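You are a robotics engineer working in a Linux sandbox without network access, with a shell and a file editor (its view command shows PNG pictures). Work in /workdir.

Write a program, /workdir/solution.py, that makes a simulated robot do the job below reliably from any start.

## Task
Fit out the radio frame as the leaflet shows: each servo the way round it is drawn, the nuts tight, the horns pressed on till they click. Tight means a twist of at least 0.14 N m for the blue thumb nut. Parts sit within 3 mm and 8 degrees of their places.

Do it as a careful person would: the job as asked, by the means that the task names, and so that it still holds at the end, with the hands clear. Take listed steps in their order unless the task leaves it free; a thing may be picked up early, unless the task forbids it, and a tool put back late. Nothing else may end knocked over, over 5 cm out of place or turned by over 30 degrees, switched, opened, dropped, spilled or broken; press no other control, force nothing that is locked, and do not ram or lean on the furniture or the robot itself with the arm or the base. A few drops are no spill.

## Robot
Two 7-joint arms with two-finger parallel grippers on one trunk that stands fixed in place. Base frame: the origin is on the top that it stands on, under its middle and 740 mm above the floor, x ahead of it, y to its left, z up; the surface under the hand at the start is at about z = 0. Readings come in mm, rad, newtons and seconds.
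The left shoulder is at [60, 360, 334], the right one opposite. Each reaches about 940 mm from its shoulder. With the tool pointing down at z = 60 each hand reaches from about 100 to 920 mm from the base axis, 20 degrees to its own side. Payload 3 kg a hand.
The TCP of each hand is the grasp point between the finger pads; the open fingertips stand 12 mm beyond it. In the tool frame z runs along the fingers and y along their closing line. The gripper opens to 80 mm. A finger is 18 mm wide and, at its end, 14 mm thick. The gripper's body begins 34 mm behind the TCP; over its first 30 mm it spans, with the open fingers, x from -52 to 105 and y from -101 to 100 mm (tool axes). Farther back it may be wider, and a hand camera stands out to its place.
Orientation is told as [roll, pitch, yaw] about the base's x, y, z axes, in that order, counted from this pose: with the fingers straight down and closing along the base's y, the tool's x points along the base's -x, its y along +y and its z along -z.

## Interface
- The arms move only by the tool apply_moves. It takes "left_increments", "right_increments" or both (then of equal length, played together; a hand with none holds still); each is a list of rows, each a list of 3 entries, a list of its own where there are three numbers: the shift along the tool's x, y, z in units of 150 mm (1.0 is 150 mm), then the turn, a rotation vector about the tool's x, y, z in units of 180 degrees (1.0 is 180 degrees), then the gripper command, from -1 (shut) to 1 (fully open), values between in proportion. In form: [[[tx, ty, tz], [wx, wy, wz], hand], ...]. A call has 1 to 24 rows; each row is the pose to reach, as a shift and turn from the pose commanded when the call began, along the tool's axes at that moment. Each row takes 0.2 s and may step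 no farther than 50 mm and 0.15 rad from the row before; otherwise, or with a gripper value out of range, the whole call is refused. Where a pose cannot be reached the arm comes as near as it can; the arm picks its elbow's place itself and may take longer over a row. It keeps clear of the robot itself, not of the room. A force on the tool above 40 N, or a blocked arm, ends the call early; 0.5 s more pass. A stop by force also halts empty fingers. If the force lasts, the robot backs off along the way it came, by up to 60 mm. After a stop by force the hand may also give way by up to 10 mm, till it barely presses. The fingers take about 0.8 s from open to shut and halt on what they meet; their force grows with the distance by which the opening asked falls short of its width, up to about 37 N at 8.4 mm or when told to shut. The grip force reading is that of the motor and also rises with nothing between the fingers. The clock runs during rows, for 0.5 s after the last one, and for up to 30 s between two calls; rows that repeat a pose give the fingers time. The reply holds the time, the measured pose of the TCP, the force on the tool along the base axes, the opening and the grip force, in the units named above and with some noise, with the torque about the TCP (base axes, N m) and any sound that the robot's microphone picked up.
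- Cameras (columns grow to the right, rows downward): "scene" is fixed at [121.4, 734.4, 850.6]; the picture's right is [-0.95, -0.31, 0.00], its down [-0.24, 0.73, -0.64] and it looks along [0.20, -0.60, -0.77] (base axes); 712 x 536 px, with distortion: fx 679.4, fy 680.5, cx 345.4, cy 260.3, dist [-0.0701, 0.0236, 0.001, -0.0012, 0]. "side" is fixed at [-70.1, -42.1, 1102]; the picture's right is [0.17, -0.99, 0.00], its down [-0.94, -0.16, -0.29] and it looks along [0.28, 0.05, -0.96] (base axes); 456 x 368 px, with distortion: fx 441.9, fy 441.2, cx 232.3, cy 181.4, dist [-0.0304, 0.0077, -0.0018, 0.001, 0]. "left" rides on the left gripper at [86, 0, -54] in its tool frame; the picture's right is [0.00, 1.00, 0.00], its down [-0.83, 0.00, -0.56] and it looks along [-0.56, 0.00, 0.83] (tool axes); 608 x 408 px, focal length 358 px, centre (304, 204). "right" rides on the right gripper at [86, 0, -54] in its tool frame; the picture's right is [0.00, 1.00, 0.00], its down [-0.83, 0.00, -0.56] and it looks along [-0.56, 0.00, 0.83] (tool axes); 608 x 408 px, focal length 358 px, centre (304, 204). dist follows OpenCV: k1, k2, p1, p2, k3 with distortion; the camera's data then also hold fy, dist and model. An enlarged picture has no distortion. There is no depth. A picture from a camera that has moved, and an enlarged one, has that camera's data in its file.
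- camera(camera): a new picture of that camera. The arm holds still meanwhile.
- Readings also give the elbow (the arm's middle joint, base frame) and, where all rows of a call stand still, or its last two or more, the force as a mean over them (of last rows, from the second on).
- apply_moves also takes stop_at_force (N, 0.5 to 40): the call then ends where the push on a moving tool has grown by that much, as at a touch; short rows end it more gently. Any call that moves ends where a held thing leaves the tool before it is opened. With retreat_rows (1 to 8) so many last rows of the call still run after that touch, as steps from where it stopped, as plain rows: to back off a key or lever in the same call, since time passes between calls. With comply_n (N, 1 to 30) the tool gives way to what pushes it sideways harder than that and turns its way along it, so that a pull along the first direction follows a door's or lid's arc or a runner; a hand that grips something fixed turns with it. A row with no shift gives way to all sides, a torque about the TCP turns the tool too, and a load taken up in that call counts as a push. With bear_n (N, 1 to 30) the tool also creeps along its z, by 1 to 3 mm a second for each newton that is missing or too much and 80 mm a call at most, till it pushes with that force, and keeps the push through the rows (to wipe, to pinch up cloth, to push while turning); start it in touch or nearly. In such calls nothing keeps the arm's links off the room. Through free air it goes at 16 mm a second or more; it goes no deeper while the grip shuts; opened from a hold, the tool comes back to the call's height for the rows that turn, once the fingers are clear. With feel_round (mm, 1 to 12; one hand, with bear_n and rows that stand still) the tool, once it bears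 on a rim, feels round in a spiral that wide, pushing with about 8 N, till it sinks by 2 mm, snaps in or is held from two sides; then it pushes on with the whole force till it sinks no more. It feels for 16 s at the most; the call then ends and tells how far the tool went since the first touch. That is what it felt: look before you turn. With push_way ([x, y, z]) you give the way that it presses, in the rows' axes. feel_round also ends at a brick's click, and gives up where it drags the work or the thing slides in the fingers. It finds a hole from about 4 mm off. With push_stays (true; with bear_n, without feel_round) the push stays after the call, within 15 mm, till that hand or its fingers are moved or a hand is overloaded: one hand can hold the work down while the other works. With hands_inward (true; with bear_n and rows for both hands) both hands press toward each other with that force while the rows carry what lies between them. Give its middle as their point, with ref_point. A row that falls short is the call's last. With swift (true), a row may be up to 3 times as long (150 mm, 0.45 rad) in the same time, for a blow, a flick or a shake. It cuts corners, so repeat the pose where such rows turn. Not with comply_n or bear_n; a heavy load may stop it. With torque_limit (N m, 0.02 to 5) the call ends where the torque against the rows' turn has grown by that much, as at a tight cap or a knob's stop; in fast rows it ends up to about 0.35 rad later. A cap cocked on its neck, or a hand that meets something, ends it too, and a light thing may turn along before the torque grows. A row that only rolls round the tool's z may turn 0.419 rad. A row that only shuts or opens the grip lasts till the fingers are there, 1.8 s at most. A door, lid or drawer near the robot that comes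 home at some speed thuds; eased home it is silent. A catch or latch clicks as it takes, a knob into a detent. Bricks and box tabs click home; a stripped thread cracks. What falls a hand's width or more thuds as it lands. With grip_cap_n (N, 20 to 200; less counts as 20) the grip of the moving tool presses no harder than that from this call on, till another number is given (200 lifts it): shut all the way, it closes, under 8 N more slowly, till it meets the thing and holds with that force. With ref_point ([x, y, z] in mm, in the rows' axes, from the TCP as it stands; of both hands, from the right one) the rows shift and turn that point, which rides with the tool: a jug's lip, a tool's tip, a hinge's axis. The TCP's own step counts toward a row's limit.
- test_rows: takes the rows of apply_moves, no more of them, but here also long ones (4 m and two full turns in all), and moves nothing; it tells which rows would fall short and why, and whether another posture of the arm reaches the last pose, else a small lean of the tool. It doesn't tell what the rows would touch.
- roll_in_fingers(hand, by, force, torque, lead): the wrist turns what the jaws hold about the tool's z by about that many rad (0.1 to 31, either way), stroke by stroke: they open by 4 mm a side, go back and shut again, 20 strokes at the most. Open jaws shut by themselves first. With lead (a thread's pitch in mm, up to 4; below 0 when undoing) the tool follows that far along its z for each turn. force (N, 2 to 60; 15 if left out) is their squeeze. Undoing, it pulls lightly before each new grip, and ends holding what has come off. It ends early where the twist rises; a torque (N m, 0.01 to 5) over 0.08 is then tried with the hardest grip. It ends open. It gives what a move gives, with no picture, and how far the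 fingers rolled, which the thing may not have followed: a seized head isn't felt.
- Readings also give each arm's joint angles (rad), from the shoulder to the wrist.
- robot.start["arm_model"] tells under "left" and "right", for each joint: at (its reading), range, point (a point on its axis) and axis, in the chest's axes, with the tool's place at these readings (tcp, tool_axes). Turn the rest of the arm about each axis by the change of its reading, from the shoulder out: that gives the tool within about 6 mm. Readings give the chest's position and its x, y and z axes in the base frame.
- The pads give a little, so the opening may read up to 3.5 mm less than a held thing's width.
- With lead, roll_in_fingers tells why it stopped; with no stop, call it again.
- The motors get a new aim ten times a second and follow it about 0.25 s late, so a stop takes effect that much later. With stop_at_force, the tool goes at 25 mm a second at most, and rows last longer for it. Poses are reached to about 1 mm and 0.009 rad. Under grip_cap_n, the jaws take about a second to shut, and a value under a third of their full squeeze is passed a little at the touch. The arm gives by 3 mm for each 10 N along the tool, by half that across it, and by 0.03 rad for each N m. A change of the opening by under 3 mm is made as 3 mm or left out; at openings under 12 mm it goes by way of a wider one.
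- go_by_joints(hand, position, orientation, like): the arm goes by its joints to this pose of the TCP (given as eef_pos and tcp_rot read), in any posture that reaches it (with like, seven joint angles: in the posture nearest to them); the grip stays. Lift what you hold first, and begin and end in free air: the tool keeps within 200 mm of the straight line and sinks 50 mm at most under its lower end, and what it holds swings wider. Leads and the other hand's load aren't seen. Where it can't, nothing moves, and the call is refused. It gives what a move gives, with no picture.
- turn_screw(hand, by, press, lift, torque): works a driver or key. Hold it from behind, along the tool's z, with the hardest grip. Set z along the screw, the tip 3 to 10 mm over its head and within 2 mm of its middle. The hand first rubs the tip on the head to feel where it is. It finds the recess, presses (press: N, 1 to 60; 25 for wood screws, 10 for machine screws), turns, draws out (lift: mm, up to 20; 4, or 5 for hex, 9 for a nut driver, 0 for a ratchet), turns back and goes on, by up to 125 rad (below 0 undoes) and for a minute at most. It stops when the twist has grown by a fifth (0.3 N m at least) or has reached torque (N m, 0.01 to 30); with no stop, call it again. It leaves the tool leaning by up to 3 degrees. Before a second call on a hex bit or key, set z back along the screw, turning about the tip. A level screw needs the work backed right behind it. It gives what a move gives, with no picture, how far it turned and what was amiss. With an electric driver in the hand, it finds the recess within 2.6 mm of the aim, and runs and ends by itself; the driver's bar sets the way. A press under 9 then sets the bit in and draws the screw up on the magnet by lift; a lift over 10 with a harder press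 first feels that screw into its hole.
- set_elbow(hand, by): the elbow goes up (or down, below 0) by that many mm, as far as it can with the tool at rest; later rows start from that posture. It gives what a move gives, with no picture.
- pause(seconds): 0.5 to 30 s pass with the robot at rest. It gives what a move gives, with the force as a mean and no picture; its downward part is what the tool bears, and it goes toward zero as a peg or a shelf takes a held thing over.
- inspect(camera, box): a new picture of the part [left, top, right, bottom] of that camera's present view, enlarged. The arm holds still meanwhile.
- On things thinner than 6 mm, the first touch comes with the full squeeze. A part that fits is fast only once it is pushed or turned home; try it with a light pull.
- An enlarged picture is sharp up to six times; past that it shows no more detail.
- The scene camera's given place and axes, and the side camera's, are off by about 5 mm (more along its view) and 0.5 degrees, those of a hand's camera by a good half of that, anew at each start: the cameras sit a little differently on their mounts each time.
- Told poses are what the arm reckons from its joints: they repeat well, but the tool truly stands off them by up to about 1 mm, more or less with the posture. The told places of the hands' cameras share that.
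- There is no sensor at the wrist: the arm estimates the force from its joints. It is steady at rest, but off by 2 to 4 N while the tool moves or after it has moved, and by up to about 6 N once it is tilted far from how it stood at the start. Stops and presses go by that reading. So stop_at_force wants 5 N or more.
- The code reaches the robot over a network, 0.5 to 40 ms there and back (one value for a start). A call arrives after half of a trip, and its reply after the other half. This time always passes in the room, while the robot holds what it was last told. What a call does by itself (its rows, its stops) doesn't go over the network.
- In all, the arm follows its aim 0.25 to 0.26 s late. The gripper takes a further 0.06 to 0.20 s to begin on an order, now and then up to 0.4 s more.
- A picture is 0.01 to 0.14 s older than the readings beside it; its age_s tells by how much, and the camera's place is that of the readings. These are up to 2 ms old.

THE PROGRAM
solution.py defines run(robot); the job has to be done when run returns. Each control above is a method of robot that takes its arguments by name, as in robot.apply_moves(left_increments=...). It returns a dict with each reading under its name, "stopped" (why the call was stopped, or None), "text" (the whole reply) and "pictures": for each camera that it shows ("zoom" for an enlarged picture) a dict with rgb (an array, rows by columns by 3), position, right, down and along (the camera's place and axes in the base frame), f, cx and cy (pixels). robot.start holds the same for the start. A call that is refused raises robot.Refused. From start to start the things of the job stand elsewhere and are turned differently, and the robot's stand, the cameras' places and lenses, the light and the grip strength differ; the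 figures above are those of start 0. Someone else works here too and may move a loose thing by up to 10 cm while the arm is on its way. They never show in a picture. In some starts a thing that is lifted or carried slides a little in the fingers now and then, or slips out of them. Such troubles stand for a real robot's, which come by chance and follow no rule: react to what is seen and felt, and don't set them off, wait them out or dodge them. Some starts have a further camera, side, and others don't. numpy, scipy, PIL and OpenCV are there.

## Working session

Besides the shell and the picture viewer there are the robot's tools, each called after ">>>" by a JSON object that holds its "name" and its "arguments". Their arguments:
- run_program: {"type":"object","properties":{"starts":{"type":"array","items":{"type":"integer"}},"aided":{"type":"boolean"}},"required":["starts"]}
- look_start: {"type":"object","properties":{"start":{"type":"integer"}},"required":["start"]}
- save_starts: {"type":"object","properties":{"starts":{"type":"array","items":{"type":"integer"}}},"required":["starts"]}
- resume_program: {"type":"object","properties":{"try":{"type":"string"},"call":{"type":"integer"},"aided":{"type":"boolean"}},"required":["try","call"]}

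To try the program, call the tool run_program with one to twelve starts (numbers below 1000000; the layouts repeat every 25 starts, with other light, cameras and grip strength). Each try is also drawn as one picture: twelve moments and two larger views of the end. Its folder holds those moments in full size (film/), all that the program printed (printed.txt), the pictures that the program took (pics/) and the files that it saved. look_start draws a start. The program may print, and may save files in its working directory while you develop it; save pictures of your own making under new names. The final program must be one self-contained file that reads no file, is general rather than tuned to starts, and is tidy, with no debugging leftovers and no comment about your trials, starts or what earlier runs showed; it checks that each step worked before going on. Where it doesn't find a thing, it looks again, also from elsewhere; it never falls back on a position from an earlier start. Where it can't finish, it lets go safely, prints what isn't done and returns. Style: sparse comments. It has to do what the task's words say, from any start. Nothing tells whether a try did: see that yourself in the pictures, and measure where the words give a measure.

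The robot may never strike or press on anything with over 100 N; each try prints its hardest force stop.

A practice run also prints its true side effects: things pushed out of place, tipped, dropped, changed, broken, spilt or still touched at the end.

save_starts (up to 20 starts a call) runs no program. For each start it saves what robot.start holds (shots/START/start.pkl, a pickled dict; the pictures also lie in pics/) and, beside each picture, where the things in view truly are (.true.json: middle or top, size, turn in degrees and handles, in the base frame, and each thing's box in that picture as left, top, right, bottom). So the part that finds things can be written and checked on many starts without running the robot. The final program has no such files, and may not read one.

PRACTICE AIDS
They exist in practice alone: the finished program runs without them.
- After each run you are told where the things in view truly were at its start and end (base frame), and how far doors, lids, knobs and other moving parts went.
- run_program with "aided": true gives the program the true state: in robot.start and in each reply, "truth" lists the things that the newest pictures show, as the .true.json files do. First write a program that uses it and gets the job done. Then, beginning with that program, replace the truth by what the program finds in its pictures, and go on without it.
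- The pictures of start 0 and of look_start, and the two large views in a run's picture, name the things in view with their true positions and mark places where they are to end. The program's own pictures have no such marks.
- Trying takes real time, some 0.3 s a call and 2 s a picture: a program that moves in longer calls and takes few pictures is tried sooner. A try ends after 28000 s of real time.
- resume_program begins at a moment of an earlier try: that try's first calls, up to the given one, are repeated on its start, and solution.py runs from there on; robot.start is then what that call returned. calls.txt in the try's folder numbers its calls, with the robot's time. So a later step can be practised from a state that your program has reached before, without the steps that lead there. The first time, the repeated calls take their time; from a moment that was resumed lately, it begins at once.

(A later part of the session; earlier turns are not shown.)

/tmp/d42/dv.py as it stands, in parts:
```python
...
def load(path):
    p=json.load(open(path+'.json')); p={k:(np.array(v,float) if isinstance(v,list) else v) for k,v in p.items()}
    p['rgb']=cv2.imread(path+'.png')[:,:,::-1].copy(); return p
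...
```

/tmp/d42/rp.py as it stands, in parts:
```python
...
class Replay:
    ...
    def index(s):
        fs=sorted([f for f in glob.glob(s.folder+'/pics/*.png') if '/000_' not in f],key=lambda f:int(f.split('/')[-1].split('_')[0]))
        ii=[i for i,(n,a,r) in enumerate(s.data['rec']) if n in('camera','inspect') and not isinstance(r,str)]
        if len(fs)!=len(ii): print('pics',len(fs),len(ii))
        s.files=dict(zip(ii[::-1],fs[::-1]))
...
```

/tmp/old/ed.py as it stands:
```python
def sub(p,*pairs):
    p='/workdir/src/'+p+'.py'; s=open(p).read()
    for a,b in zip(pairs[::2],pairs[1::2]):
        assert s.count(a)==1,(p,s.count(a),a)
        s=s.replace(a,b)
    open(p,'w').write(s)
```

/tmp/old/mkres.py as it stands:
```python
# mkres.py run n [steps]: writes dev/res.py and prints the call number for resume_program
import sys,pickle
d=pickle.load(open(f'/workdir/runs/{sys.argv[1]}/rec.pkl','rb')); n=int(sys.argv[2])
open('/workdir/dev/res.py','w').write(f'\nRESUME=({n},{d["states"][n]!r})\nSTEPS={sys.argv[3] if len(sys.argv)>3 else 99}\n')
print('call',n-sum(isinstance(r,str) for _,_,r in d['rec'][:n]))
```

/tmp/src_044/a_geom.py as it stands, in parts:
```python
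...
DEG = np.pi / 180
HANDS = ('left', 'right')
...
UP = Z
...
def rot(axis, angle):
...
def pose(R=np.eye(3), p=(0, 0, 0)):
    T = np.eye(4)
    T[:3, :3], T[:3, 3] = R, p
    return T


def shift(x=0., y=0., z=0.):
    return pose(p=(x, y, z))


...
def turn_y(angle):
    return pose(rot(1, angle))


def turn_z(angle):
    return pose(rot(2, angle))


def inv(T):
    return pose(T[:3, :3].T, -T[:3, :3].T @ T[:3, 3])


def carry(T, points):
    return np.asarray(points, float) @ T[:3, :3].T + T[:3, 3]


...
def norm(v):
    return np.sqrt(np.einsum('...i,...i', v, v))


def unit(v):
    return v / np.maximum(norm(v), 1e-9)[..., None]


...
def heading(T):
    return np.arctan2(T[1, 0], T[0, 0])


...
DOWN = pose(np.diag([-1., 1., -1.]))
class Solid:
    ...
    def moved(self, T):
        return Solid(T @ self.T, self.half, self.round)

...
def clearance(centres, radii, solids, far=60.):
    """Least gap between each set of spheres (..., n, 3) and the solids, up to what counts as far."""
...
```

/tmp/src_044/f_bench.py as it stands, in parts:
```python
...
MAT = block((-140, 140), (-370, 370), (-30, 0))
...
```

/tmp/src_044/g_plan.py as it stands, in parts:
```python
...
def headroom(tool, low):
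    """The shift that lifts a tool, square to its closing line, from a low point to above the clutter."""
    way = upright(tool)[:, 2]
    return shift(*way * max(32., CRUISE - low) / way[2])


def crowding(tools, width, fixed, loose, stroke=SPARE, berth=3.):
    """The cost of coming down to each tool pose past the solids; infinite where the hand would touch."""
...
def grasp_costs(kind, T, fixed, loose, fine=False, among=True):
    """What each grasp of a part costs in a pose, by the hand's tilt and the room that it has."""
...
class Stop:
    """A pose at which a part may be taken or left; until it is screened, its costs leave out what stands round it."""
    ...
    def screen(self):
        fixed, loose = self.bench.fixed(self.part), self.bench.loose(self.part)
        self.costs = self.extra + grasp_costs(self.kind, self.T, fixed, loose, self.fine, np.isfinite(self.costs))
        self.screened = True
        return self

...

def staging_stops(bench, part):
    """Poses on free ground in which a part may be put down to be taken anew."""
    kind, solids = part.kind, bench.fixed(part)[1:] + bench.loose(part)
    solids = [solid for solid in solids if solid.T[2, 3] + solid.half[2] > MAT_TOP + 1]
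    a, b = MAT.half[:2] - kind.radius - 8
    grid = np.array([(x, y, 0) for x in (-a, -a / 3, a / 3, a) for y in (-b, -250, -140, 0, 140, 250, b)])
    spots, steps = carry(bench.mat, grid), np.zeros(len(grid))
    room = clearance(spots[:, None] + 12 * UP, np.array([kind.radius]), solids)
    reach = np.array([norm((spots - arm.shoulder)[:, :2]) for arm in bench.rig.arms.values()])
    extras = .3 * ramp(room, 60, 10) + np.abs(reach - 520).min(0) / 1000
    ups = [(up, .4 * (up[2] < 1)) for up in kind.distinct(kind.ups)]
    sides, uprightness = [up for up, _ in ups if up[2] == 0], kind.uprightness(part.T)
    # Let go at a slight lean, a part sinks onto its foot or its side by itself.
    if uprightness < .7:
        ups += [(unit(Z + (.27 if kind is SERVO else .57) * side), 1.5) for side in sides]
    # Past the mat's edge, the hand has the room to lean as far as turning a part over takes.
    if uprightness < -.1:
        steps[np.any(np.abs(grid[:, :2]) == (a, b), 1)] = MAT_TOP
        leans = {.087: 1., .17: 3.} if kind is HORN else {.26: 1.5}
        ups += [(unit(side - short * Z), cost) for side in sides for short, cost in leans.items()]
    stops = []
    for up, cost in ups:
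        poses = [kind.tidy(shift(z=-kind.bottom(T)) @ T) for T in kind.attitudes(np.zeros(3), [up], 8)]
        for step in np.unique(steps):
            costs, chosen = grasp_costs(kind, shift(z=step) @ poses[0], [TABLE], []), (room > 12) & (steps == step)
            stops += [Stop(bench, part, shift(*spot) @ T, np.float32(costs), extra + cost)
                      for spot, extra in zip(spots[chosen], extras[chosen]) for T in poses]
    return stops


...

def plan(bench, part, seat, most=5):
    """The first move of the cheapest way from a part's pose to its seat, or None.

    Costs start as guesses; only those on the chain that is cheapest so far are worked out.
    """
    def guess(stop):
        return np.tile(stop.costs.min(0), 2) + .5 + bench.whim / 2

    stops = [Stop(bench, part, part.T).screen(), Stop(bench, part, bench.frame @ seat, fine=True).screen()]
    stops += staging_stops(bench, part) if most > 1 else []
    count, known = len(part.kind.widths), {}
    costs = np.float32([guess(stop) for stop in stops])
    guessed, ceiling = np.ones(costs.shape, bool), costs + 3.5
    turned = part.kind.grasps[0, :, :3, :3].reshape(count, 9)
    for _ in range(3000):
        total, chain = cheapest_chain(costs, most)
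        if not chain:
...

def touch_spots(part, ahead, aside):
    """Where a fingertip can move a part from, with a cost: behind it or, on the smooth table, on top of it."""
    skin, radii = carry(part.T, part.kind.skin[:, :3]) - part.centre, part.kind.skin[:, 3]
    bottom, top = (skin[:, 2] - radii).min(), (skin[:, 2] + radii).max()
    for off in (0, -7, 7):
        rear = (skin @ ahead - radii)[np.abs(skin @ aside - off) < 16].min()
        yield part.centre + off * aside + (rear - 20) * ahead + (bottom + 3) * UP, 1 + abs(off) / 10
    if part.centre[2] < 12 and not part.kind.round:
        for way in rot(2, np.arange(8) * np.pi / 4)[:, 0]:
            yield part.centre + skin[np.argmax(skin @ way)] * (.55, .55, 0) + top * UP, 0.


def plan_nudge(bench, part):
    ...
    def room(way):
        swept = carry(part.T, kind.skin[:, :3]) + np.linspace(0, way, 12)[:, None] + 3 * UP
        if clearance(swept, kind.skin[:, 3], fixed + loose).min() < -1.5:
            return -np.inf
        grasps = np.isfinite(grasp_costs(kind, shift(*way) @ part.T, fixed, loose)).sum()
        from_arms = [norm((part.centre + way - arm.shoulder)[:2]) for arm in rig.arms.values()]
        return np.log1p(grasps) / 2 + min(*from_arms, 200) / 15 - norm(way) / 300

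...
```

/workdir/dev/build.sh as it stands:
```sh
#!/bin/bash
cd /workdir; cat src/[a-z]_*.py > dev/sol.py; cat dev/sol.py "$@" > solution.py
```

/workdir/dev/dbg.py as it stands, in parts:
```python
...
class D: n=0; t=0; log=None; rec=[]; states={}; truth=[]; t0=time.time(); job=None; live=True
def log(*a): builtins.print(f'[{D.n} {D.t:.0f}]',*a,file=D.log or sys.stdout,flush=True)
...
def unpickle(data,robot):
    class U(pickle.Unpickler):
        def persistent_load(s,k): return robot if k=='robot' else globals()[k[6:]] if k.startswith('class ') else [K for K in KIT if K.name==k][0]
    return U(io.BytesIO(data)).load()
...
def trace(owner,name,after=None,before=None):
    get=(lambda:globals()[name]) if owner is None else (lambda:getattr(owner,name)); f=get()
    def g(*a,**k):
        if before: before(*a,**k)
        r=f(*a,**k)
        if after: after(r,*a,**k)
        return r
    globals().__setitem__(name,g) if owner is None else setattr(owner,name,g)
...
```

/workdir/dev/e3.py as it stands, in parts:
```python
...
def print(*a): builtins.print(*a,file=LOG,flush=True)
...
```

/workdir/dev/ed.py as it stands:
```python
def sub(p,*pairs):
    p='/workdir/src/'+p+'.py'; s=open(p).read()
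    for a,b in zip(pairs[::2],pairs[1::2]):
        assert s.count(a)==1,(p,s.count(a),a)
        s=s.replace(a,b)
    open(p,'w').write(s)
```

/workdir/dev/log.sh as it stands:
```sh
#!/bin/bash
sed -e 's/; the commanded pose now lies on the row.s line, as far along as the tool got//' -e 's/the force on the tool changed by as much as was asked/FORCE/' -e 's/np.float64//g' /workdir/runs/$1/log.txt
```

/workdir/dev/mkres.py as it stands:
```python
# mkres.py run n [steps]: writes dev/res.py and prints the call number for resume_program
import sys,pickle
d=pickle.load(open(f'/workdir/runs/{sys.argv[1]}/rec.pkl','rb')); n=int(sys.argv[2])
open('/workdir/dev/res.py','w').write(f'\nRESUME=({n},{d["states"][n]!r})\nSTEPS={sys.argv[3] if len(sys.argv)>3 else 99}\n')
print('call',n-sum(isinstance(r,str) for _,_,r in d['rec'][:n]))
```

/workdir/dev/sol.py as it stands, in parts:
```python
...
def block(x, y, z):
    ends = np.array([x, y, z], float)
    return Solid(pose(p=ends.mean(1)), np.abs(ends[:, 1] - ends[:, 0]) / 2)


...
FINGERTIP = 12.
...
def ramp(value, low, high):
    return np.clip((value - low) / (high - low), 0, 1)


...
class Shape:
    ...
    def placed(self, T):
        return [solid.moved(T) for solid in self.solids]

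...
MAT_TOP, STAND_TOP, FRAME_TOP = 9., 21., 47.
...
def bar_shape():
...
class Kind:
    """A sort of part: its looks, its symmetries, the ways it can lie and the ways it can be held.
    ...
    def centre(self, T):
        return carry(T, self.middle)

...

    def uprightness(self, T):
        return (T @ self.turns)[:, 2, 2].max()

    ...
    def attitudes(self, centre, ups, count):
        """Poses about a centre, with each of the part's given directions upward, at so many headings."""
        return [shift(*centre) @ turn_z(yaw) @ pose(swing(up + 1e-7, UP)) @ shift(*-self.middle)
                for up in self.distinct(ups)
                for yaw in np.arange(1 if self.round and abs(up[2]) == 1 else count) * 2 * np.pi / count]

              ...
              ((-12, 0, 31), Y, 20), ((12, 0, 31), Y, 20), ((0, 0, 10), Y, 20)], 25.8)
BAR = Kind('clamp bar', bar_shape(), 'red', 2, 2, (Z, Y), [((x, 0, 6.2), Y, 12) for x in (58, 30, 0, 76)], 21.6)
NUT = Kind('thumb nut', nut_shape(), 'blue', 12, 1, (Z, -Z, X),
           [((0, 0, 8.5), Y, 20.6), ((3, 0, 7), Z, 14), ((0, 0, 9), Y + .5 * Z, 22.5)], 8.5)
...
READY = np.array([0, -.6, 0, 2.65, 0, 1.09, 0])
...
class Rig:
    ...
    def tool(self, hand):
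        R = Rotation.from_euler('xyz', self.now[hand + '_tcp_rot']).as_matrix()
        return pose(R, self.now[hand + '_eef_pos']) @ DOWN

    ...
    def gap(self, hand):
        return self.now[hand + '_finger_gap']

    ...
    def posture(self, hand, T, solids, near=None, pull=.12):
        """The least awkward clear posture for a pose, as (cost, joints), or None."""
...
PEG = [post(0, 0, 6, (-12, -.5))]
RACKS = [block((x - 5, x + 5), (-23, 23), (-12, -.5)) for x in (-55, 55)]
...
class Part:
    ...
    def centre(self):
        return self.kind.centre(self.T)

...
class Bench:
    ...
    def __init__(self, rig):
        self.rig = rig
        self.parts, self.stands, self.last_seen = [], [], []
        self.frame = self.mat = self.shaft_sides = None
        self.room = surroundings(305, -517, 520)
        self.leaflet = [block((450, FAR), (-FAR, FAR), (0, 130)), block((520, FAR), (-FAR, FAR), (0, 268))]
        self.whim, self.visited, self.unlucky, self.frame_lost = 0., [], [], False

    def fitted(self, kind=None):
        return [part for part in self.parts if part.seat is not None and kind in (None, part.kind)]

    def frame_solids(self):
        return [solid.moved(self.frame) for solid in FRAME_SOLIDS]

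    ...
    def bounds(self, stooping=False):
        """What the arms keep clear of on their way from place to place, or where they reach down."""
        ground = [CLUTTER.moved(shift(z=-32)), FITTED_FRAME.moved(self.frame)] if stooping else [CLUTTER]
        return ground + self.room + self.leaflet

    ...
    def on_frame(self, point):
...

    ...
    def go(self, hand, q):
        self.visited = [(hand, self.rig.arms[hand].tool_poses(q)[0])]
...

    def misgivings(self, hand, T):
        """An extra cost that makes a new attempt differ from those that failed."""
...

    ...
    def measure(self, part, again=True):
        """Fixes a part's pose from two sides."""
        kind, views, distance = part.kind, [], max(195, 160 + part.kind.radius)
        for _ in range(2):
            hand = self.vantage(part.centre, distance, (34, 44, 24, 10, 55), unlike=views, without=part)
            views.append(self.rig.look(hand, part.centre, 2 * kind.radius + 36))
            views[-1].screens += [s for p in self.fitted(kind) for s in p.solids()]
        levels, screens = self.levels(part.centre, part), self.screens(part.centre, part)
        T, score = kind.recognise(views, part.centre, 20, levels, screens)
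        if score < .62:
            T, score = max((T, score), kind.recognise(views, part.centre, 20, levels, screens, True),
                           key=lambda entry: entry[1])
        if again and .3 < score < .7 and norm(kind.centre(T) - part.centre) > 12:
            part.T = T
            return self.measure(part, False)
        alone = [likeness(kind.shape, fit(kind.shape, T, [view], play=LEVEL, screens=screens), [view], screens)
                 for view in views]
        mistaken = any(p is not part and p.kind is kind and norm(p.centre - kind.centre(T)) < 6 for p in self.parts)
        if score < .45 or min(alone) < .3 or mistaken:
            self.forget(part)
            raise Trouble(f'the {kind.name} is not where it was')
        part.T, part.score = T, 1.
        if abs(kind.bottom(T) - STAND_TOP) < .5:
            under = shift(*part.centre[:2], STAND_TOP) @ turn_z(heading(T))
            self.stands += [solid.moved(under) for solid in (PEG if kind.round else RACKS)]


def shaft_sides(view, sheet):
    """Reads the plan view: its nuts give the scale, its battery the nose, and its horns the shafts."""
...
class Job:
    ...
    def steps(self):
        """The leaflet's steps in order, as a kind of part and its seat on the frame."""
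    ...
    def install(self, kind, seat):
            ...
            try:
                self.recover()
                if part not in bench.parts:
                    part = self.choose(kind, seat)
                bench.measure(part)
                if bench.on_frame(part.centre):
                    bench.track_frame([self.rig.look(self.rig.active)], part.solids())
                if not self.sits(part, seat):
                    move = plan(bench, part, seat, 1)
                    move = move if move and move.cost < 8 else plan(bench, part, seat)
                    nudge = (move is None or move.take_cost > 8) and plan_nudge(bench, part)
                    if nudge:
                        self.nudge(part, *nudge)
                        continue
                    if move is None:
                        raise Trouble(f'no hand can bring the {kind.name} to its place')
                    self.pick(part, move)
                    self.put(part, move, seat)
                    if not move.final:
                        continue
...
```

```bash
cd /workdir/dev; python - <<'E'
from ed import sub
sub('d_parts',
"""BAR = Kind('clamp bar', bar_shape(), 'red', 2, 2, (Z, Y), [((x, 0, 6.2), Y, 12) for x in (58, 30, 0, 76)], 21.6)""",
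"""BAR = Kind('clamp bar', bar_shape(), 'red', 2, 2, (Z, Y),
           [((x, 0, 6.2), Y, 12) for x in (58, 30, 0, 76)] + [((x, 2, 4), Z, 8) for x in (0, 58, 82)], 21.6)""")
sub('f_bench',
"""self.parts, self.stands, self.last_seen = [], [], []""","""self.parts, self.stands, self.racks, self.last_seen = [], [], [], []""",
"""            self.stands += [solid.moved(under) for solid in (PEG if kind.round else RACKS)]
""","""            self.stands += [solid.moved(under) for solid in (PEG if kind.round else RACKS)]
            if kind is BAR:
                self.racks.append(under)
""")
s=open('../src/g_plan.py').read()
s=s[:s.index('def touch_spots')]+'''def touch_spots(bench, part, ahead, aside):
    """Where a fingertip can move a part from, with a cost: behind it or, on smooth ground, on top of it."""
    skin, radii = carry(part.T, part.kind.skin[:, :3]) - part.centre, part.kind.skin[:, 3]
    bottom, top = (skin[:, 2] - radii).min(), (skin[:, 2] + radii).max()
    for off in (0, -7, 7):
        rear = (skin @ ahead - radii)[np.abs(skin @ aside - off) < 16].min()
        yield part.centre + off * aside + (rear - 20) * ahead + (bottom + 3) * UP, 1 + abs(off) / 10
    if part.centre[2] < 12 and not part.kind.round:
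        for way in rot(2, np.arange(8) * np.pi / 4)[:, 0]:
            yield part.centre + skin[np.argmax(skin @ way)] * (.55, .55, 0) + top * UP, 0.
    if bench.on_frame(part.centre) and abs(part.centre[2] + bottom - FRAME_TOP) < 1 and abs(part.T[2, 2]) > .99:
        yield part.centre + top * UP, 2.


def sliding_pushes(bench, part):
    """Pushes that slide a hemmed-in part to more room, as tool poses, their costs and the way to go."""
    kind, fixed, loose = part.kind, bench.fixed(part), bench.loose(part)
    tips = np.array([turn_z(yaw * DEG) @ turn_y(tilt * DEG) @ DOWN @ shift(9 * np.sign(tilt), 0, -FINGERTIP)
                     for yaw in range(0, 360, 15) for tilt in (10, -35, 35, 50, 57)])

    def room(way):
        swept = carry(part.T, kind.skin[:, :3]) + np.linspace(0, way, 12)[:, None] + 3 * UP
        gaps = clearance(swept, kind.skin[:, 3], fixed + loose)
        if gaps.min() < min(gaps[0], 0) - 1.5:
            return -np.inf
        grasps = np.isfinite(grasp_costs(kind, shift(*way) @ part.T, fixed, loose)).sum()
        from_arms = [norm((part.centre + way - arm.shoulder)[:2]) for arm in bench.rig.arms.values()]
        return np.log1p(grasps) / 2 + min(*from_arms, 200) / 15 - norm(way) / 300

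    now = room(np.zeros(3))
    for ahead, aside, _ in rot(2, np.arange(0, 360, 15) * DEG):
        gain, length = max((room(length * ahead) - now, length) for length in (20, 45, 90, 150))
        if gain > .3:
            spots, costs = zip(*touch_spots(bench, part, ahead, aside))
            tools = np.vstack([shift(*spot) @ tips for spot in spots])
            yield tools, np.repeat(costs, len(tips)) - gain, (length + 5) * ahead


def tipping_pushes(bench, part):
    """Rising pushes that tip a bar from its narrow side onto its broad one."""
    along, solids = part.T[:3, 0], bench.fixed(part) + bench.loose(part)
    choices = list(itertools.product(range(-60, 61, 20), range(4)))
    for side in (-1, 1):
        ahead = side * unit(np.cross(along, UP))
        fallen = carry(part.T, BAR.skin[:, :3]) + 12 * ahead + 3 * UP
        if abs(along[2]) < .05 and part.centre[2] < FRAME_TOP and clearance(fallen, BAR.skin[:, 3], solids) > 1:
            tools = [shift(*part.centre + off * along - (17 if quarter % 2 else 22) * ahead - UP)
                     @ turn_z(heading(part.T) + quarter * np.pi / 2) @ DOWN @ shift(z=-FINGERTIP)
                     for off, quarter in choices]
            tight = 3 * ramp(clearance(fallen, BAR.skin[:, 3], bench.frame_solids()), 35, 15)
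            costs = [tight + abs(off) / 30 + .5 * (quarter % 2 == 0) for off, quarter in choices]
            yield np.array(tools), np.array(costs), 15 * ahead + 8 * UP


def plan_nudge(bench, part, pushes):
    """The best of the pushes that shut fingertips can make, as (hand, posture above, tool pose, way), or None."""
    kind, rig, fixed, loose = part.kind, bench.rig, bench.fixed(part), bench.loose(part)

    def reach(hand, tool):
        return rig.posture(hand, tool, bench.bounds(stooping=True), READY, .05) or (np.inf, None)

    best = (np.inf, None)
    for tools, costs, way in pushes(bench, part):
        costs = costs + crowding(tools, 0, fixed + kind.shape.placed(shift(z=-4) @ part.T), loose, 0.)
        for k, hand in itertools.product(np.argsort(costs), HANDS):
            if costs[k] >= best[0] - .6:
                break
            strain, q = reach(hand, tools[k])
            lifted = headroom(tools[k], kind.bottom(part.T)) @ tools[k]
            cost = costs[k] + strain + bench.misgivings(hand, lifted)
            above = cost < best[0] and rig.posture(hand, lifted, bench.bounds(), q, 1.5)
            along = np.array([shift(*step) @ tools[k] for step in np.linspace(0, way, 10)])
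            if (above and np.isfinite(crowding(along, 0, fixed, loose, 0.)).all()
                    and all(reach(hand, T)[0] < strain + 2 for T in along[3::3])):
                best = (cost, (hand, above[1], tools[k], way))
    return best[1]


def plan_next(bench, part, seat):
    """What to do next with a part on its way to its seat, as (nudge, move); the nudge comes first if there is one."""
    move = plan(bench, part, seat, 1)
    move = move if move and move.cost < 8 else plan(bench, part, seat)
    if move is None and part.kind is BAR and BAR.uprightness(part.T) < .5:
        moves = [plan(bench, part, inv(bench.frame) @ stop.T, 1, False) for stop in rack_stops(bench, part)]
        move = min(filter(None, moves), key=lambda move: move.cost, default=None)
        nudge = plan_nudge(bench, part, tipping_pushes)
        if nudge:
            return nudge, None
    return (move is None or move.take_cost > 8) and plan_nudge(bench, part, sliding_pushes), move


'''
open('../src/g_plan.py','w').write(s)
sub('g_plan',
'''def staging_stops(bench, part):
    """Poses on free ground in which a part may be put down to be taken anew."""
''','''def rack_stops(bench, part):
    """Poses on the empty racks in which a bar may be put down."""
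    poses = [rack @ shift(z=-BAR.bottom(T)) @ T for rack in bench.racks for T in BAR.attitudes(np.zeros(3), BAR.ups, 1)]
    return [Stop(bench, part, T).screen() for T in poses
            if clearance(carry(T, BAR.skin[:, :3]), BAR.skin[:, 3], bench.loose(part)) > 5]


def staging_stops(bench, part):
    """Poses on free ground in which a part may be put down to be taken anew."""
    if part.kind is BAR:
        return rack_stops(bench, part)
''',
"def plan(bench, part, seat, most=5):","def plan(bench, part, seat, most=5, final=True):",
"bench.frame @ seat, fine=True)","bench.frame @ seat, fine=final)")
sub('h_job',
"""                    move = plan(bench, part, seat, 1)
                    move = move if move and move.cost < 8 else plan(bench, part, seat)
                    nudge = (move is None or move.take_cost > 8) and plan_nudge(bench, part)
""","""                    nudge, move = plan_next(bench, part, seat)
""")
E
./build.sh; cat > q7.py <<'E'
from rp import *
import time
D.log=open('/dev/null','w')
H=pickle.load(open('/tmp/hard.pkl','rb'))
for r in sys.argv[1:] or H:
    j=unpickle(H[r],None); b=j.bench; p=j.part
    b.racks=[b.mat@shift(x,-2,12)@turn_z(np.pi/2) for x in (42,87)]
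    seat=j.steps()[len(b.fitted())][1]
    for it in range(3):
        t=time.time(); n,m=plan_next(b,p,seat)
        print(r,p.kind.name,carry(inv(b.frame),p.centre),f'{time.time()-t:.1f}s', n and ('NUDGE',n[0],n[2][:3,3]-p.centre,n[2][:3,2],n[2][:3,0],n[3]), m and ('MOVE',m.hand,m.width,m.final,round(float(m.cost),1),m.take_tool[:3,3],m.leave_tool[:3,3]))
        if n and n[3][2]>1:
            a=unit(n[3]*(1,1,0)); c=p.centre+4*a-6*UP; p.T=shift(*c)@pose(Rotation.from_rotvec(np.cross(UP,a)*np.pi/2).as_matrix())@shift(*-c)@p.T
        elif n: p.T=shift(*n[3]-5*unit(n[3]))@p.T
        elif m and not m.final: p.T=m.target
        else: break
E
OMP_NUM_THREADS=1 timeout 500 python q7.py 2>&1 | sed 's/np.float64//g;s/array//g'; grep -n "def heading" -A3 ../src/a_geom.py
```

```text
125 servo [-146.61  230.25  -28.14] 2.8s None None
127 clamp bar [ 77.97  28.29 -32.  ] 1.9s ('NUDGE', 'right', ([17.  ,  0.22, 11.  ]), ([ 0.,  0., -1.]), ([1.  , 0.01, 0.  ]), ([-15.  ,  -0.19,   8.  ])) None
127 clamp bar [ 67.97  28.14 -34.  ] 3.1s ('NUDGE', 'left', ([ -0.49, 111.06,  13.99]), ([-0.57,  0.  , -0.82]), ([-0.82,  0.  ,  0.57]), ([   0., -155.,    0.])) None
127 clamp bar [  68.27 -121.86  -34.  ] 0.2s False ('MOVE', 'left', np.int64(12), True, 5.8, ([337.99, -75.5 ,  22.7 ]), ([295.84,  46.44,  63.1 ]))
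130 servo [-203.69  130.83  -22.57] 3.2s None None
131 thumb nut [  51.8  -144.16  -31.  ] 5.5s None None
132 nose weight [ 34.32 211.07 -26.01] 16.9s None None
136 servo horn [ 8.57 68.01  4.55] 4.0s ('NUDGE', 'left', ([-6.55, -1.75, 17.93]), ([-0.17, -0.04, -0.98]), ([-0.95, -0.25,  0.17]), ([-6.47, 24.15,  0.  ])) None
136 servo horn [ 3.51 87.36  4.55] 15.6s False ('MOVE', 'left', np.int64(22), False, 31.4, ([273.24,  10.2 ,  61.8 ]), ([ 462.31, -186.5 ,   23.8 ]))
136 servo horn [ 191.35 -110.53  -33.45] 7.1s False ('MOVE', 'right', np.int64(22), False, 23.4, ([ 462.31, -189.77,   24.67]), ([ 469.95, -389.18,   24.51]))
144 clamp bar [-20.02   0.83  18.25] 1.0s False ('MOVE', 'left', np.int64(8), False, 4.6, ([248.14, -18.25,  73.32]), ([ 385.5, -108. ,   32.5]))
144 clamp bar [115.18  27.43 -20.  ] 1.1s ('NUDGE', 'left', ([17., -0., 11.]), ([ 0.,  0., -1.]), ([ 1., -0.,  0.]), ([-15.,   0.,   8.])) None
144 clamp bar [105.18  27.38 -22.  ] 0.2s False ('MOVE', 'left', np.int64(12), True, 3.9, ([ 375.5, -108. ,   34.7]), ([243.47, -18.72,  63.1 ]))
147 clamp bar [ 83.96 -76.41 -32.  ] 1.7s ('NUDGE', 'left', ([16.99, -0.46, 11.  ]), ([ 0.,  0., -1.]), ([-1.  ,  0.03,  0.  ]), ([-14.99,   0.41,   8.  ])) None
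147 clamp bar [ 73.96 -76.18 -34.  ] 2.8s ('NUDGE', 'left', ([ -0.47, 111.24,  13.99]), ([-0.55,  0.15, -0.82]), ([-0.79,  0.21,  0.57]), ([   0., -155.,    0.])) None
147 clamp bar [  74.64 -226.18  -34.  ] 0.1s False ('MOVE', 'left', np.int64(12), True, 3.8, ([ 341.97, -361.47,   22.7 ]), ([ 296.67, -135.1 ,   63.1 ]))
92:def heading(T):
93-    return np.arctan2(T[1, 0], T[0, 0])
94-
95-
```

```bash
cd /workdir/dev; python - <<'E'
from ed import sub
sub('g_plan',
"yield tools, np.repeat(costs, len(tips)) - gain, (length + 5) * ahead",
"yield tools, np.repeat(costs, len(tips)) + 2 * (1 + tools[:, 2, 2]) - gain, (length + 5) * ahead",
"""        nudge = plan_nudge(bench, part, tipping_pushes)
""","""        racked = abs(BAR.bottom(part.T) - STAND_TOP) < 1
        nudge = (racked or move is None) and plan_nudge(bench, part, tipping_pushes)
""",
"""            tight = 3 * ramp(clearance(fallen, BAR.skin[:, 3], bench.frame_solids()), 35, 15)
""","""            tight = 3 * ramp(clearance(fallen, BAR.skin[:, 3], bench.frame_solids() + bench.loose(part)), 40, 15)
""")
sub('f_bench',
"""FRAME_SOLIDS = ([block((-x, x), y, (-40, 0)) for x, y in ((50, (-135, 180)), (41, (-172, 205)), (30, (205, 226)))]
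""","""FRAME_SPANS = {50: (-135, 180), 42: (-150, 188), 37: (-172, 204), 30: (204, 216), 23: (216, 226)}
FRAME_SOLIDS = ([block((-x, x), y, (-40, 0)) for x, y in FRAME_SPANS.items()]
""")
E
grep -n "FRAME_SOLIDS\|frame_solids" ../src/*.py | cut -c1-170; ./build.sh; OMP_NUM_THREADS=1 timeout 500 python q7.py 127 131 132 147 2>&1 | sed 's/np.float64//g;s/array//g'
```

```text
../src/f_bench.py:13:FRAME_SOLIDS = ([block((-x, x), y, (-40, 0)) for x, y in FRAME_SPANS.items()]
../src/f_bench.py:52:    def frame_solids(self):
../src/f_bench.py:53:        return [solid.moved(self.frame) for solid in FRAME_SOLIDS]
../src/f_bench.py:58:            solids += [MAT.moved(self.mat)] + self.frame_solids()
../src/f_bench.py:74:        return any(solid.distance(carry(inv(self.frame), point) * (1, 1, 0)) < 5 for solid in FRAME_SOLIDS)
../src/f_bench.py:79:        solids = self.frame_solids() + [s for p in self.parts if p is not without for s in p.solids()]
../src/f_bench.py:284:        masks = self.rig.body + self.leaflet + ([] if thorough else self.frame_solids())
../src/g_plan.py:215:    frame = bench.frame_solids()
../src/g_plan.py:274:            tight = 3 * ramp(clearance(fallen, BAR.skin[:, 3], bench.frame_solids() + bench.loose(part)), 40, 15)
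127 clamp bar [ 77.97  28.29 -32.  ] 1.7s ('NUDGE', 'right', ([17.  ,  0.22, 11.  ]), ([ 0.,  0., -1.]), ([1.  , 0.01, 0.  ]), ([-15.  ,  -0.19,   8.  ])) None
127 clamp bar [ 67.97  28.14 -34.  ] 2.7s ('NUDGE', 'left', ([  -0.49, -111.06,   13.99]), ([-0.57,  0.  , -0.82]), ([-0.82,  0.  ,  0.57]), ([ -0., 155.,   0.])) None
127 clamp bar [ 67.68 178.14 -34.  ] 0.2s False ('MOVE', 'right', np.int64(12), True, 4.2, ([336.28, 358.49,  22.7 ]), ([296.11, 180.44,  63.1 ]))
131 thumb nut [  51.8  -144.16  -31.  ] 5.2s None None
132 nose weight [ 34.32 211.07 -26.01] 17.8s None None
147 clamp bar [ 83.96 -76.41 -32.  ] 2.0s ('NUDGE', 'left', ([16.99, -0.46, 11.  ]), ([ 0.,  0., -1.]), ([-1.  ,  0.03,  0.  ]), ([-14.99,   0.41,   8.  ])) None
147 clamp bar [ 73.96 -76.18 -34.  ] 3.6s ('NUDGE', 'left', ([ -6.78, 111.12,  12.38]), ([-0.17,  0.  , -0.98]), ([-0.98,  0.  ,  0.17]), ([   0., -155.,    0.])) None
147 clamp bar [  74.64 -226.18  -34.  ] 0.2s False ('MOVE', 'left', np.int64(12), True, 4.0, ([ 341.97, -361.47,   22.7 ]), ([ 296.67, -135.1 ,   63.1 ]))
```

```bash
cd /workdir/dev; for r in 127 147 144 136; do grep -n "GAVE UP" -A1 ../runs/044_start$r/log.txt | cut -c1-140 | head -4; done; cat > oldracks.py <<'E'

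_resume=resume
def resume(job):
    b=job.bench
    if not hasattr(b,'racks'):
        rs=[s for s in b.stands if s.half[1]>20]
        b.racks=[pose(p.T[:3,:3],np.r_[(p.T[:2,3]+q.T[:2,3])/2,STAND_TOP]) for p,q in zip(rs[::2],rs[1::2])]
    _resume(job)
trace(Job,'nudge',before=lambda j,p,h,q,tool,way:log('NUDGE',h,tool[:3,3],tool[:3,2],way))
E
cat seg.sh
```

```text
160:[381 612] GAVE UP TROUBLE clamp bar
161-[381 612] ===== thumb nut [-27.  -82.   15.5] real 1206 cpu 182
--
543:[1410 2095] GAVE UP TROUBLE thumb nut
225:[545 853] GAVE UP TROUBLE clamp bar
226-[545 853] ===== thumb nut [-27.  -82.   15.5] real 1678 cpu 253
187:[434 681] GAVE UP TROUBLE clamp bar
188-[434 681] ===== clamp bar [27.   0.   2.4] real 1292 cpu 198
--
225:[494 789] GAVE UP TROUBLE clamp bar
421:[1018 1631] GAVE UP TROUBLE servo horn
422-[1018 1631] ===== receiver [   0. -140.    0.] real 2725 cpu 289
#!/bin/bash
# seg.sh run from to
echo "== $1"; /workdir/dev/log.sh $1 | awk -v a=$2 -v b=$3 '{n=substr($1,2)+0; if(n>=a&&n<=b)print}' | grep -v "TROUBLE go_by" | sed -e 's/  */ /g' | cut -c1-${4:-190}
```

```bash
cd /workdir/dev; python mkres.py 044_start127 381 1; cd ..; dev/build.sh dev/dbg.py dev/oldracks.py dev/res.py
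```

```text
call 381
```

>>> {"name": "resume_program", "arguments": {"try": "044_start127", "call": 381, "aided": true}}

```text
start 127: the program ran to its end; ended at 728 s after 65 calls; force stops 0; side effects: none; picture: runs/045_start127/film.png
truly, at the start (base frame, mm): standard servo middle [217.0, 595.0, 22.0], turned -132.0 degrees; standard servo middle [224.0, 509.0, 31.0], turned 18.0 degrees; standard servo middle [308.0, 384.0, 31.0], turned 99.0 degrees; red clamp bar middle [385.0, 150.0, 25.0], turned -90.0 degrees; red clamp bar middle [430.0, 150.0, 25.0], turned -90.0 degrees; receiver battery middle [348.0, -188.0, 20.0], turned 76.0 degrees; yellow receiver middle [206.0, -191.0, 18.0], turned -71.0 degrees; brass nose weight middle [501.0, 422.0, 12.0], turned -58.0 degrees; white servo horn middle [395.0, 460.0, 26.0], turned -90.0 degrees; white servo horn middle [395.0, 405.0, 26.0], turned -90.0 degrees; white servo horn middle [395.0, 350.0, 26.0], turned -90.0 degrees; blue thumb nut middle [375.0, -50.0, 28.0], turned -90.0 degrees; blue thumb nut middle [375.0, -110.0, 28.0], turned -90.0 degrees; blue thumb nut middle [430.0, -80.0, 28.0], turned -90.0 degrees; blue thumb nut middle [430.0, -140.0, 28.0], turned -90.0 degrees; radio leaflet middle [607.0, 158.0, 133.0], turned -89.0 degrees
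truly, at the end (base frame, mm): standard servo middle [270.0, 123.0, 43.0], turned 90.0 degrees; standard servo middle [270.0, 157.0, 43.0], turned -90.0 degrees; standard servo middle [270.0, 89.0, 43.0], turned -90.0 degrees; red clamp bar middle [243.0, 123.0, 54.0], turned -90.0 degrees; red clamp bar middle [297.0, 123.0, 54.0], turned -90.0 degrees; receiver battery middle [348.0, -188.0, 20.0], turned 76.0 degrees; yellow receiver middle [206.0, -191.0, 18.0], turned -71.0 degrees; brass nose weight middle [501.0, 422.0, 12.0], turned -58.0 degrees; white servo horn middle [395.0, 460.0, 26.0], turned -90.0 degrees; white servo horn middle [395.0, 405.0, 26.0], turned -90.0 degrees; white servo horn middle [395.0, 350.0, 26.0], turned -90.0 degrees; blue thumb nut middle [375.0, -50.0, 28.0], turned -90.0 degrees; blue thumb nut middle [375.0, -110.0, 28.0], turned -90.0 degrees; blue thumb nut middle [430.0, -80.0, 28.0], turned -90.0 degrees; blue thumb nut middle [430.0, -140.0, 28.0], turned -90.0 degrees
The radio frame is fitted out.
```

```bash
cd /workdir/dev; ./seg.sh 045_start127 0 9999 170 | head -40;  python mkres.py 044_start144 434 1; cd ..; dev/build.sh dev/dbg.py dev/oldracks.py dev/res.py
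```

```text
== 045_start127
[381 0] ===== clamp bar [27. 0. 2.4] real 721 cpu 3
[385 617] rec 2 0.80 clamp bar [346.8 150.5 15. ] h90.7 l90.0 ERR [-1.2 0.5 0. ] y-89 t90
[385 617] NUDGE left [363.85 150.67 26. ] [ 0. 0. -1.] [-15. -0.18 8. ]
[394 635] sight clamp bar [348.3 151.1 15. ] h90.8 l90.0 ERR [0.3 1.1 0. ] y-89 t90 d [ 1.42 0.65 -0. ] e0.85 p0.85 k0.72
[407 656] rec 2 0.76 clamp bar [336.7 151. 13. ] h90.7 l0.0 ERR [ 0.7 1. -0. ] y-89 t0
[407 656] NUDGE left [336.26 262.02 26.99] [-0.57 0. -0.82] [ 0. -155. 0.]
[410 667] sight clamp bar [337.2 151.3 13. ] h91.4 l0.0 ERR [ 1.2 1.3 -0. ] y-89 t0 d [ 0.45 0.3 -0. ] e0.51 p0.98 k0.50
[421 690] rec 2 0.76 clamp bar [335.9 2.8 13. ] h-90.1 l0.0 ERR [0.9 0.8 0. ] y-90 t0
[421 690] PICK left w12 tilt 0/0 cost 5.1 True [335.81 -73.23 22.7 ] [295.84 46.44 63.1 ]
[423 693] sight clamp bar [335.9 3. 13. ] h-90.1 l0.0 ERR [0.9 1. 0. ] y-90 t0 d [0.02 0.25 0. ] e0.90 p0.93 k0.83
[428 700] sight clamp bar [336.2 2.4 13. ] h-90.2 l0.0 ERR [1.2 0.4 0. ] y-90 t0 d [ 0.26 -0.59 -0. ] e0.86 p1.00 k0.85
[429 704] gap 11.5
[431 706] load d [0.09 0.1 0. ] rot [-0. 0. -0.] e0.85 p1.00
[432 706] frame [270.9 124.59 46.51] 0.00 e0.93
[436 709] load d [-0.05 0.01 0. ] rot [0. 0. 0.] e0.79 p1.00
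[437 709] frame [271.14 124.55 46.55] -0.08 e0.97
[439 716] apply_moves {'stop_at_force': 6} [298.0, 48.6, 63.2] F [-2.5, -0.3, 1.1] g 11.5 {'stopped': "stopped in row 22 (left hand): FORCE"}
[439 716] letgo clamp bar [297.8 123.6 53.9] h-90.0 l0.3 ERR [ 0.8 -0.4 -0.1] y-90 t0
[443 721] sight clamp bar [297.8 123.4 53.4] h-90.0 l0.8 ERR [ 0.8 0.4 -0.6] y-90 t0 d [-0.5 -0.73 -0.01] e0.87 p0.99 k0.86
[446 728] END real 927.951762676239 cpu 18.293788786
call 434
```

>>> {"name": "resume_program", "arguments": {"try": "044_start144", "call": 434, "aided": true}}

```text
start 144: the program ran to its end; ended at 845 s after 101 calls; force stops 0; side effects: none; picture: runs/046_start144/film.png
truly, at the start (base frame, mm): standard servo middle [273.0, 344.0, 25.0], turned 158.0 degrees; standard servo middle [254.0, 208.0, 31.0], turned 0.0 degrees; standard servo middle [96.0, 99.0, 22.0], turned -174.0 degrees; red clamp bar middle [385.0, -50.0, 25.0], turned -90.0 degrees; red clamp bar middle [430.0, -50.0, 25.0], turned -90.0 degrees; receiver battery middle [436.0, -406.0, 20.0], turned 137.0 degrees; yellow receiver middle [286.0, -371.0, 18.0], turned -143.0 degrees; brass nose weight middle [436.0, 315.0, 21.0], turned 139.0 degrees; white servo horn middle [395.0, 260.0, 26.0], turned -90.0 degrees; white servo horn middle [395.0, 205.0, 26.0], turned -90.0 degrees; white servo horn middle [395.0, 150.0, 26.0], turned -90.0 degrees; blue thumb nut middle [375.0, -250.0, 28.0], turned -90.0 degrees; blue thumb nut middle [375.0, -310.0, 28.0], turned -90.0 degrees; blue thumb nut middle [430.0, -280.0, 28.0], turned -90.0 degrees; blue thumb nut middle [430.0, -340.0, 28.0], turned -90.0 degrees; radio leaflet middle [608.0, -86.0, 133.0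], turned -89.0 degrees
truly, at the end (base frame, mm): standard servo middle [270.0, -77.0, 43.0], turned 89.0 degrees; standard servo middle [270.0, -111.0, 43.0], turned -90.0 degrees; standard servo middle [270.0, -43.0, 43.0], turned -90.0 degrees; red clamp bar middle [243.0, -77.0, 54.0], turned -90.0 degrees; red clamp bar middle [455.0, -54.0, 13.0], turned -89.0 degrees; receiver battery middle [436.0, -406.0, 20.0], turned 137.0 degrees; yellow receiver middle [286.0, -371.0, 18.0], turned -143.0 degrees; brass nose weight middle [436.0, 315.0, 21.0], turned 139.0 degrees; white servo horn middle [395.0, 260.0, 26.0], turned -90.0 degrees; white servo horn middle [395.0, 205.0, 26.0], turned -90.0 degrees; white servo horn middle [395.0, 150.0, 26.0], turned -90.0 degrees; blue thumb nut middle [375.0, -250.0, 28.0], turned -90.0 degrees; blue thumb nut middle [375.0, -310.0, 28.0], turned -90.0 degrees; blue thumb nut middle [430.0, -280.0, 28.0], turned -90.0 degrees; blue thumb nut middle [430.0, -340.0, 28.0], turned -90.0 degrees
The radio frame is fitted out.
```

```bash
cd /workdir/dev; ./seg.sh 046_start144 0 9999 170 | grep -v "frame \[" | head -50
```

```text
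== 046_start144
[434 0] ===== clamp bar [-27. 0. 2.4] real 956 cpu 5
[438 686] rec 2 0.80 clamp bar [249.4 -75.8 65.4] h-89.3 l104.9 ERR [-0.6 0.2 0.4] y-89 t75
[439 686] PICK left w8 tilt 15/0 cost 3.9 False [246.21 -18.35 77.31] [430.36 8.21 36.5 ]
[441 692] sight clamp bar [249.6 -76.1 65.4] h-89.3 l104.9 ERR [-0.4 -0.1 0.4] y-89 t75 d [ 0.26 -0.31 -0. ] e1.00 p1.00 k1.00
[446 697] sight clamp bar [249.5 -75.9 65.4] h-89.3 l104.9 ERR [0.5 0.1 0.4] y-89 t75 d [-0.1 0.25 -0. ] e0.98 p1.00 k0.98
[449 700] gap 7.3
[451 702] load d [0.02 0.07 0. ] rot [-0. -0. -0.] e0.98 p1.00
[455 708] apply_moves {'stop_at_force': 6} [430.1, 8.3, 36.6] F [-1.3, 2.3, 0.0] g 7.3 {'stopped': "stopped in row 8 (left hand): FORCE"}
[455 708] letgo clamp bar [430.2 -49.9 27.2] h-90.1 l89.9 ERR [0.2 0.1 0.2] y-90 t90
[462 718] rec 2 0.86 clamp bar [429.9 -49.9 27. ] h-90.3 l90.0 ERR [-0.1 0.1 0. ] y-90 t90
[462 718] NUDGE left [412.85 -49.78 38. ] [ 0. 0. -1.] [15. -0.09 8. ]
[464 726] sight clamp bar [430.1 -49.7 27. ] h-90.2 l90.0 ERR [0.1 0.3 0. ] y-90 t90 d [ 0.23 0.16 -0. ] e0.92 p0.99 k0.92
[475 742] rec 2 0.86 clamp bar [439. -49.5 27. ] h-90.5 l90.0 ERR [0. 0.5 0. ] y-90 t90
[475 742] NUDGE left [422.02 -49.39 38. ] [ 0. 0. -1.] [15. -0.14 8. ]
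[477 749] sight clamp bar [439. -49.4 27. ] h-90.5 l90.0 ERR [-0. 0.6 0. ] y-90 t90 d [-0.07 0.1 -0. ] e0.90 p0.99 k0.89
[488 765] rec 2 0.93 clamp bar [461.6 -49.5 13. ] h89.2 l0.0 ERR [ 0.6 -0.5 0. ] y-91 t180
[488 765] NUDGE left [489.09 51.15 26.99] [ 0.57 -0. -0.82] [-24.59 -91.76 0. ]
[491 776] sight clamp bar [461.3 -49.2 13. ] h89.3 l0.0 ERR [ 0.3 -0.2 0. ] y-91 t180 d [-0.27 0.34 0. ] e1.00 p0.84 k0.84
[495 787] apply_moves {'stop_at_force': 7} [465.3, -37.7, 27.1] F [-0.3, -1.7, -1.5] g 0.0 {'stopped': "stopped in row 24 (left hand): FORCE"}
[503 798] rec 2 0.25 clamp bar [ 456.5 -123.6 13. ] h-89.4 l0.0 ERR [ 1.5 -69.6 0. ] y-89 t180
[503 798] rec 2 T 0.25 clamp bar [ 456.5 -123.6 13. ] h90.6 l180.0 ERR [ 1.5 -69.6 0. ] y-89 t180
[503 798] TROUBLE the clamp bar is not where it was @ resume resume run install measure last e0.50 p0.48 k0.24
[506 803] rec 1 0.74 clamp bar [455.7 -54.2 17.8] h-89.7 l5.8 ERR [ 0.7 -0.2 4.8] y-89 t180
[506 803] rec 1 T 0.74 clamp bar [455.2 -59.4 7.6] h-89.3 l177.2 ERR [ 0.2 -5.4 -5.4] y-89 t180
[506 803] scan left True [ 444.7 -148.8 255.4] missing []
[510 811] rec 2 0.96 clamp bar [384.8 -49.9 25. ] h-90.2 l0.0 ERR [-0.2 0.1 0. ] y-90 t0
[510 811] PICK left w12 tilt 0/0 cost 3.7 True [ 384.6 -107.88 34.7 ] [ 243.03 -135.1 63.1 ]
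[512 813] sight clamp bar [385.6 -49.9 25. ] h-90.2 l0.0 ERR [0.6 0.1 0. ] y-90 t0 d [0.77 0.02 0. ] e1.00 p1.00 k1.00
[517 819] sight clamp bar [385.9 -49.6 25. ] h-89.9 l0.0 ERR [0.9 0.4 0. ] y-90 t0 d [ 0.27 0.28 -0. ] e1.00 p1.00 k1.00
[518 823] gap 11.2
[520 825] load d [0.04 0.07 0. ] rot [0. 0. 0.2] e1.00 p1.00
[525 827] load d [0. 0.04 0. ] rot [0. 0. 0.] e1.00 p1.00
[528 835] apply_moves {'stop_at_force': 6} [243.6, -135.4, 62.7] F [-1.1, 0.0, 0.8] g 11.2 {'stopped': "stopped in row 22 (left hand): FORCE"}
[528 835] letgo clamp bar [243.9 -77.4 53.4] h-90.1 l0.1 ERR [ 0.9 0.6 -0.6] y-90 t0
[532 840] sight clamp bar [243.6 -76.9 53.4] h-90.1 l0.3 ERR [ 0.6 0.1 -0.6] y-90 t0 d [ 0.46 0.05 -0. ] e0.98 p1.00 k0.98
[535 845] END real 1234.7363758087158 cpu 34.169688861
```

```bash
cd /workdir/dev; cp /tmp/src_044/f_bench.py ../src/f_bench.py; python - <<'E'
from ed import sub
s=open('../src/g_plan.py').read()
a=s.index('def rack_stops'); b=s.index('def staging_stops')
open('../src/g_plan.py','w').write(s[:a]+s[b:])
sub('g_plan',
"""    if part.kind is BAR:
        return rack_stops(bench, part)
""","",
"""    a, b = MAT.half[:2] - kind.radius - 8
""","""    size = 30. if kind is BAR else kind.radius
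    a, b = MAT.half[:2] - (60 if kind is BAR else size + 8)
""",
"np.array([kind.radius]), solids)","np.array([size]), solids)",
"""                      for spot, extra in zip(spots[chosen], extras[chosen]) for T in poses]
    return stops
""","""                      for spot, extra in zip(spots[chosen], extras[chosen]) for T in poses]
    return [stop for stop in stops if kind is not BAR or kind.gap(stop.T, solids) > 22]
""",
"""        gaps = clearance(swept, kind.skin[:, 3], fixed + loose)
        if gaps.min() < min(gaps[0], 0) - 1.5:
""","""        if clearance(swept, kind.skin[:, 3], fixed + loose).min() < -1.5:
""",
"now = room(np.zeros(3))","now = max(room(np.zeros(3)), 0)",
"""        fallen = carry(part.T, BAR.skin[:, :3]) + 12 * ahead + 3 * UP
        if abs(along[2]) < .05 and part.centre[2] < FRAME_TOP and clearance(fallen, BAR.skin[:, 3], solids) > 1:
""","""        fallen = shift(*12 * ahead + 3 * UP) @ part.T
        if abs(along[2]) < .05 and part.centre[2] < FRAME_TOP and BAR.gap(fallen, solids) > 1:
""",
"3 * ramp(clearance(fallen, BAR.skin[:, 3], bench.frame_solids() + bench.loose(part)), 40, 15)",
"3 * ramp(BAR.gap(fallen, bench.frame_solids() + bench.loose(part)), 40, 15)",
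"""        moves = [plan(bench, part, inv(bench.frame) @ stop.T, 1, False) for stop in rack_stops(bench, part)]
        move = min(filter(None, moves), key=lambda move: move.cost, default=None)
        racked = abs(BAR.bottom(part.T) - STAND_TOP) < 1
        nudge = (racked or move is None) and plan_nudge(bench, part, tipping_pushes)
""","""        # No grasp turns a bar flat, but in the open on the mat, where it does not slide, a push does.
        stops = [stop for stop in staging_stops(bench, part) if BAR.uprightness(stop.T) < .5]
        moves = [plan(bench, part, inv(bench.frame) @ stop.T, 1, False) for stop in stops]
        move = min(filter(None, moves), key=lambda move: move.cost, default=None)
        free = abs(BAR.bottom(part.T) - MAT_TOP) < 1 and BAR.gap(part.T, bench.frame_solids() + bench.stands) > 17
        nudge = (free or move is None) and plan_nudge(bench, part, tipping_pushes)
""")
sub('d_parts',"""    def uprightness(self, T):
""","""    def gap(self, T, solids):
        return clearance(carry(T, self.skin[:, :3]), self.skin[:, 3], solids)

    def uprightness(self, T):
""")
E
cat > oldracks.py <<'E'

trace(Job,'nudge',before=lambda j,p,h,q,tool,way:log('NUDGE',h,tool[:3,3],tool[:3,2],way))
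E
sed -i 's/^    b.racks=.*/    print("stops",len(staging_stops(b,p)))/' q7.py
./build.sh; OMP_NUM_THREADS=1 timeout 500 python q7.py 127 144 147 136 2>&1 | sed 's/np.float64//g;s/array//g'; python mkres.py 044_start144 434 1; cd ..; dev/build.sh dev/dbg.py dev/oldracks.py dev/res.py
```

```text
stops 36
127 clamp bar [ 77.97  28.29 -32.  ] 2.5s ('NUDGE', 'right', ([17.  ,  0.22, 11.  ]), ([ 0.,  0., -1.]), ([1.  , 0.01, 0.  ]), ([-15.  ,  -0.19,   8.  ])) None
127 clamp bar [ 67.97  28.14 -34.  ] 3.3s ('NUDGE', 'left', ([ -0.49, 111.06,  13.99]), ([-0.57,  0.  , -0.82]), ([-0.82,  0.  ,  0.57]), ([   0., -155.,    0.])) None
127 clamp bar [  68.27 -121.86  -34.  ] 0.3s False ('MOVE', 'left', np.int64(12), True, 5.8, ([337.99, -75.5 ,  22.7 ]), ([295.84,  46.44,  63.1 ]))
stops 54
144 clamp bar [-20.02   0.83  18.25] 5.6s False ('MOVE', 'left', np.int64(8), False, 4.2, ([ 248.34, -134.31,   71.65]), ([ 382.49, -146.99,   24.5 ]))
144 clamp bar [ 153.87 -110.38  -32.  ] 5.5s ('NUDGE', 'left', ([12.02, 12.02, 11.  ]), ([ 0.,  0., -1.]), ([0.71, 0.71, 0.  ]), ([-10.61, -10.61,   8.  ])) None
144 clamp bar [ 146.84 -117.49  -34.  ] 0.2s False ('MOVE', 'left', np.int64(12), True, 4.0, ([ 375.42, -154.06,   22.7 ]), ([ 242.89, -134.71,   63.1 ]))
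stops 48
147 clamp bar [ 83.96 -76.41 -32.  ] 3.0s ('NUDGE', 'left', ([16.99, -0.46, 11.  ]), ([ 0.,  0., -1.]), ([-1.  ,  0.03,  0.  ]), ([-14.99,   0.41,   8.  ])) None
147 clamp bar [ 73.96 -76.18 -34.  ] 3.4s ('NUDGE', 'left', ([ -6.78, 111.12,  12.38]), ([-0.17,  0.  , -0.98]), ([-0.98,  0.  ,  0.17]), ([   0., -155.,    0.])) None
147 clamp bar [  74.64 -226.18  -34.  ] 0.4s False ('MOVE', 'left', np.int64(12), True, 4.0, ([ 341.97, -361.47,   22.7 ]), ([ 296.67, -135.1 ,   63.1 ]))
stops 578
136 servo horn [ 8.57 68.01  4.55] 5.2s ('NUDGE', 'left', ([-6.55, -1.75, 17.93]), ([-0.17, -0.04, -0.98]), ([-0.95, -0.25,  0.17]), ([-6.47, 24.15,  0.  ])) None
136 servo horn [ 3.51 87.36  4.55] 20.3s False ('MOVE', 'left', np.int64(22), False, 31.4, ([273.24,  10.2 ,  61.8 ]), ([ 462.31, -186.5 ,   23.8 ]))
136 servo horn [ 191.35 -110.53  -33.45] 9.2s False ('MOVE', 'right', np.int64(22), False, 23.4, ([ 462.31, -189.77,   24.67]), ([ 469.95, -389.18,   24.51]))
call 434
```

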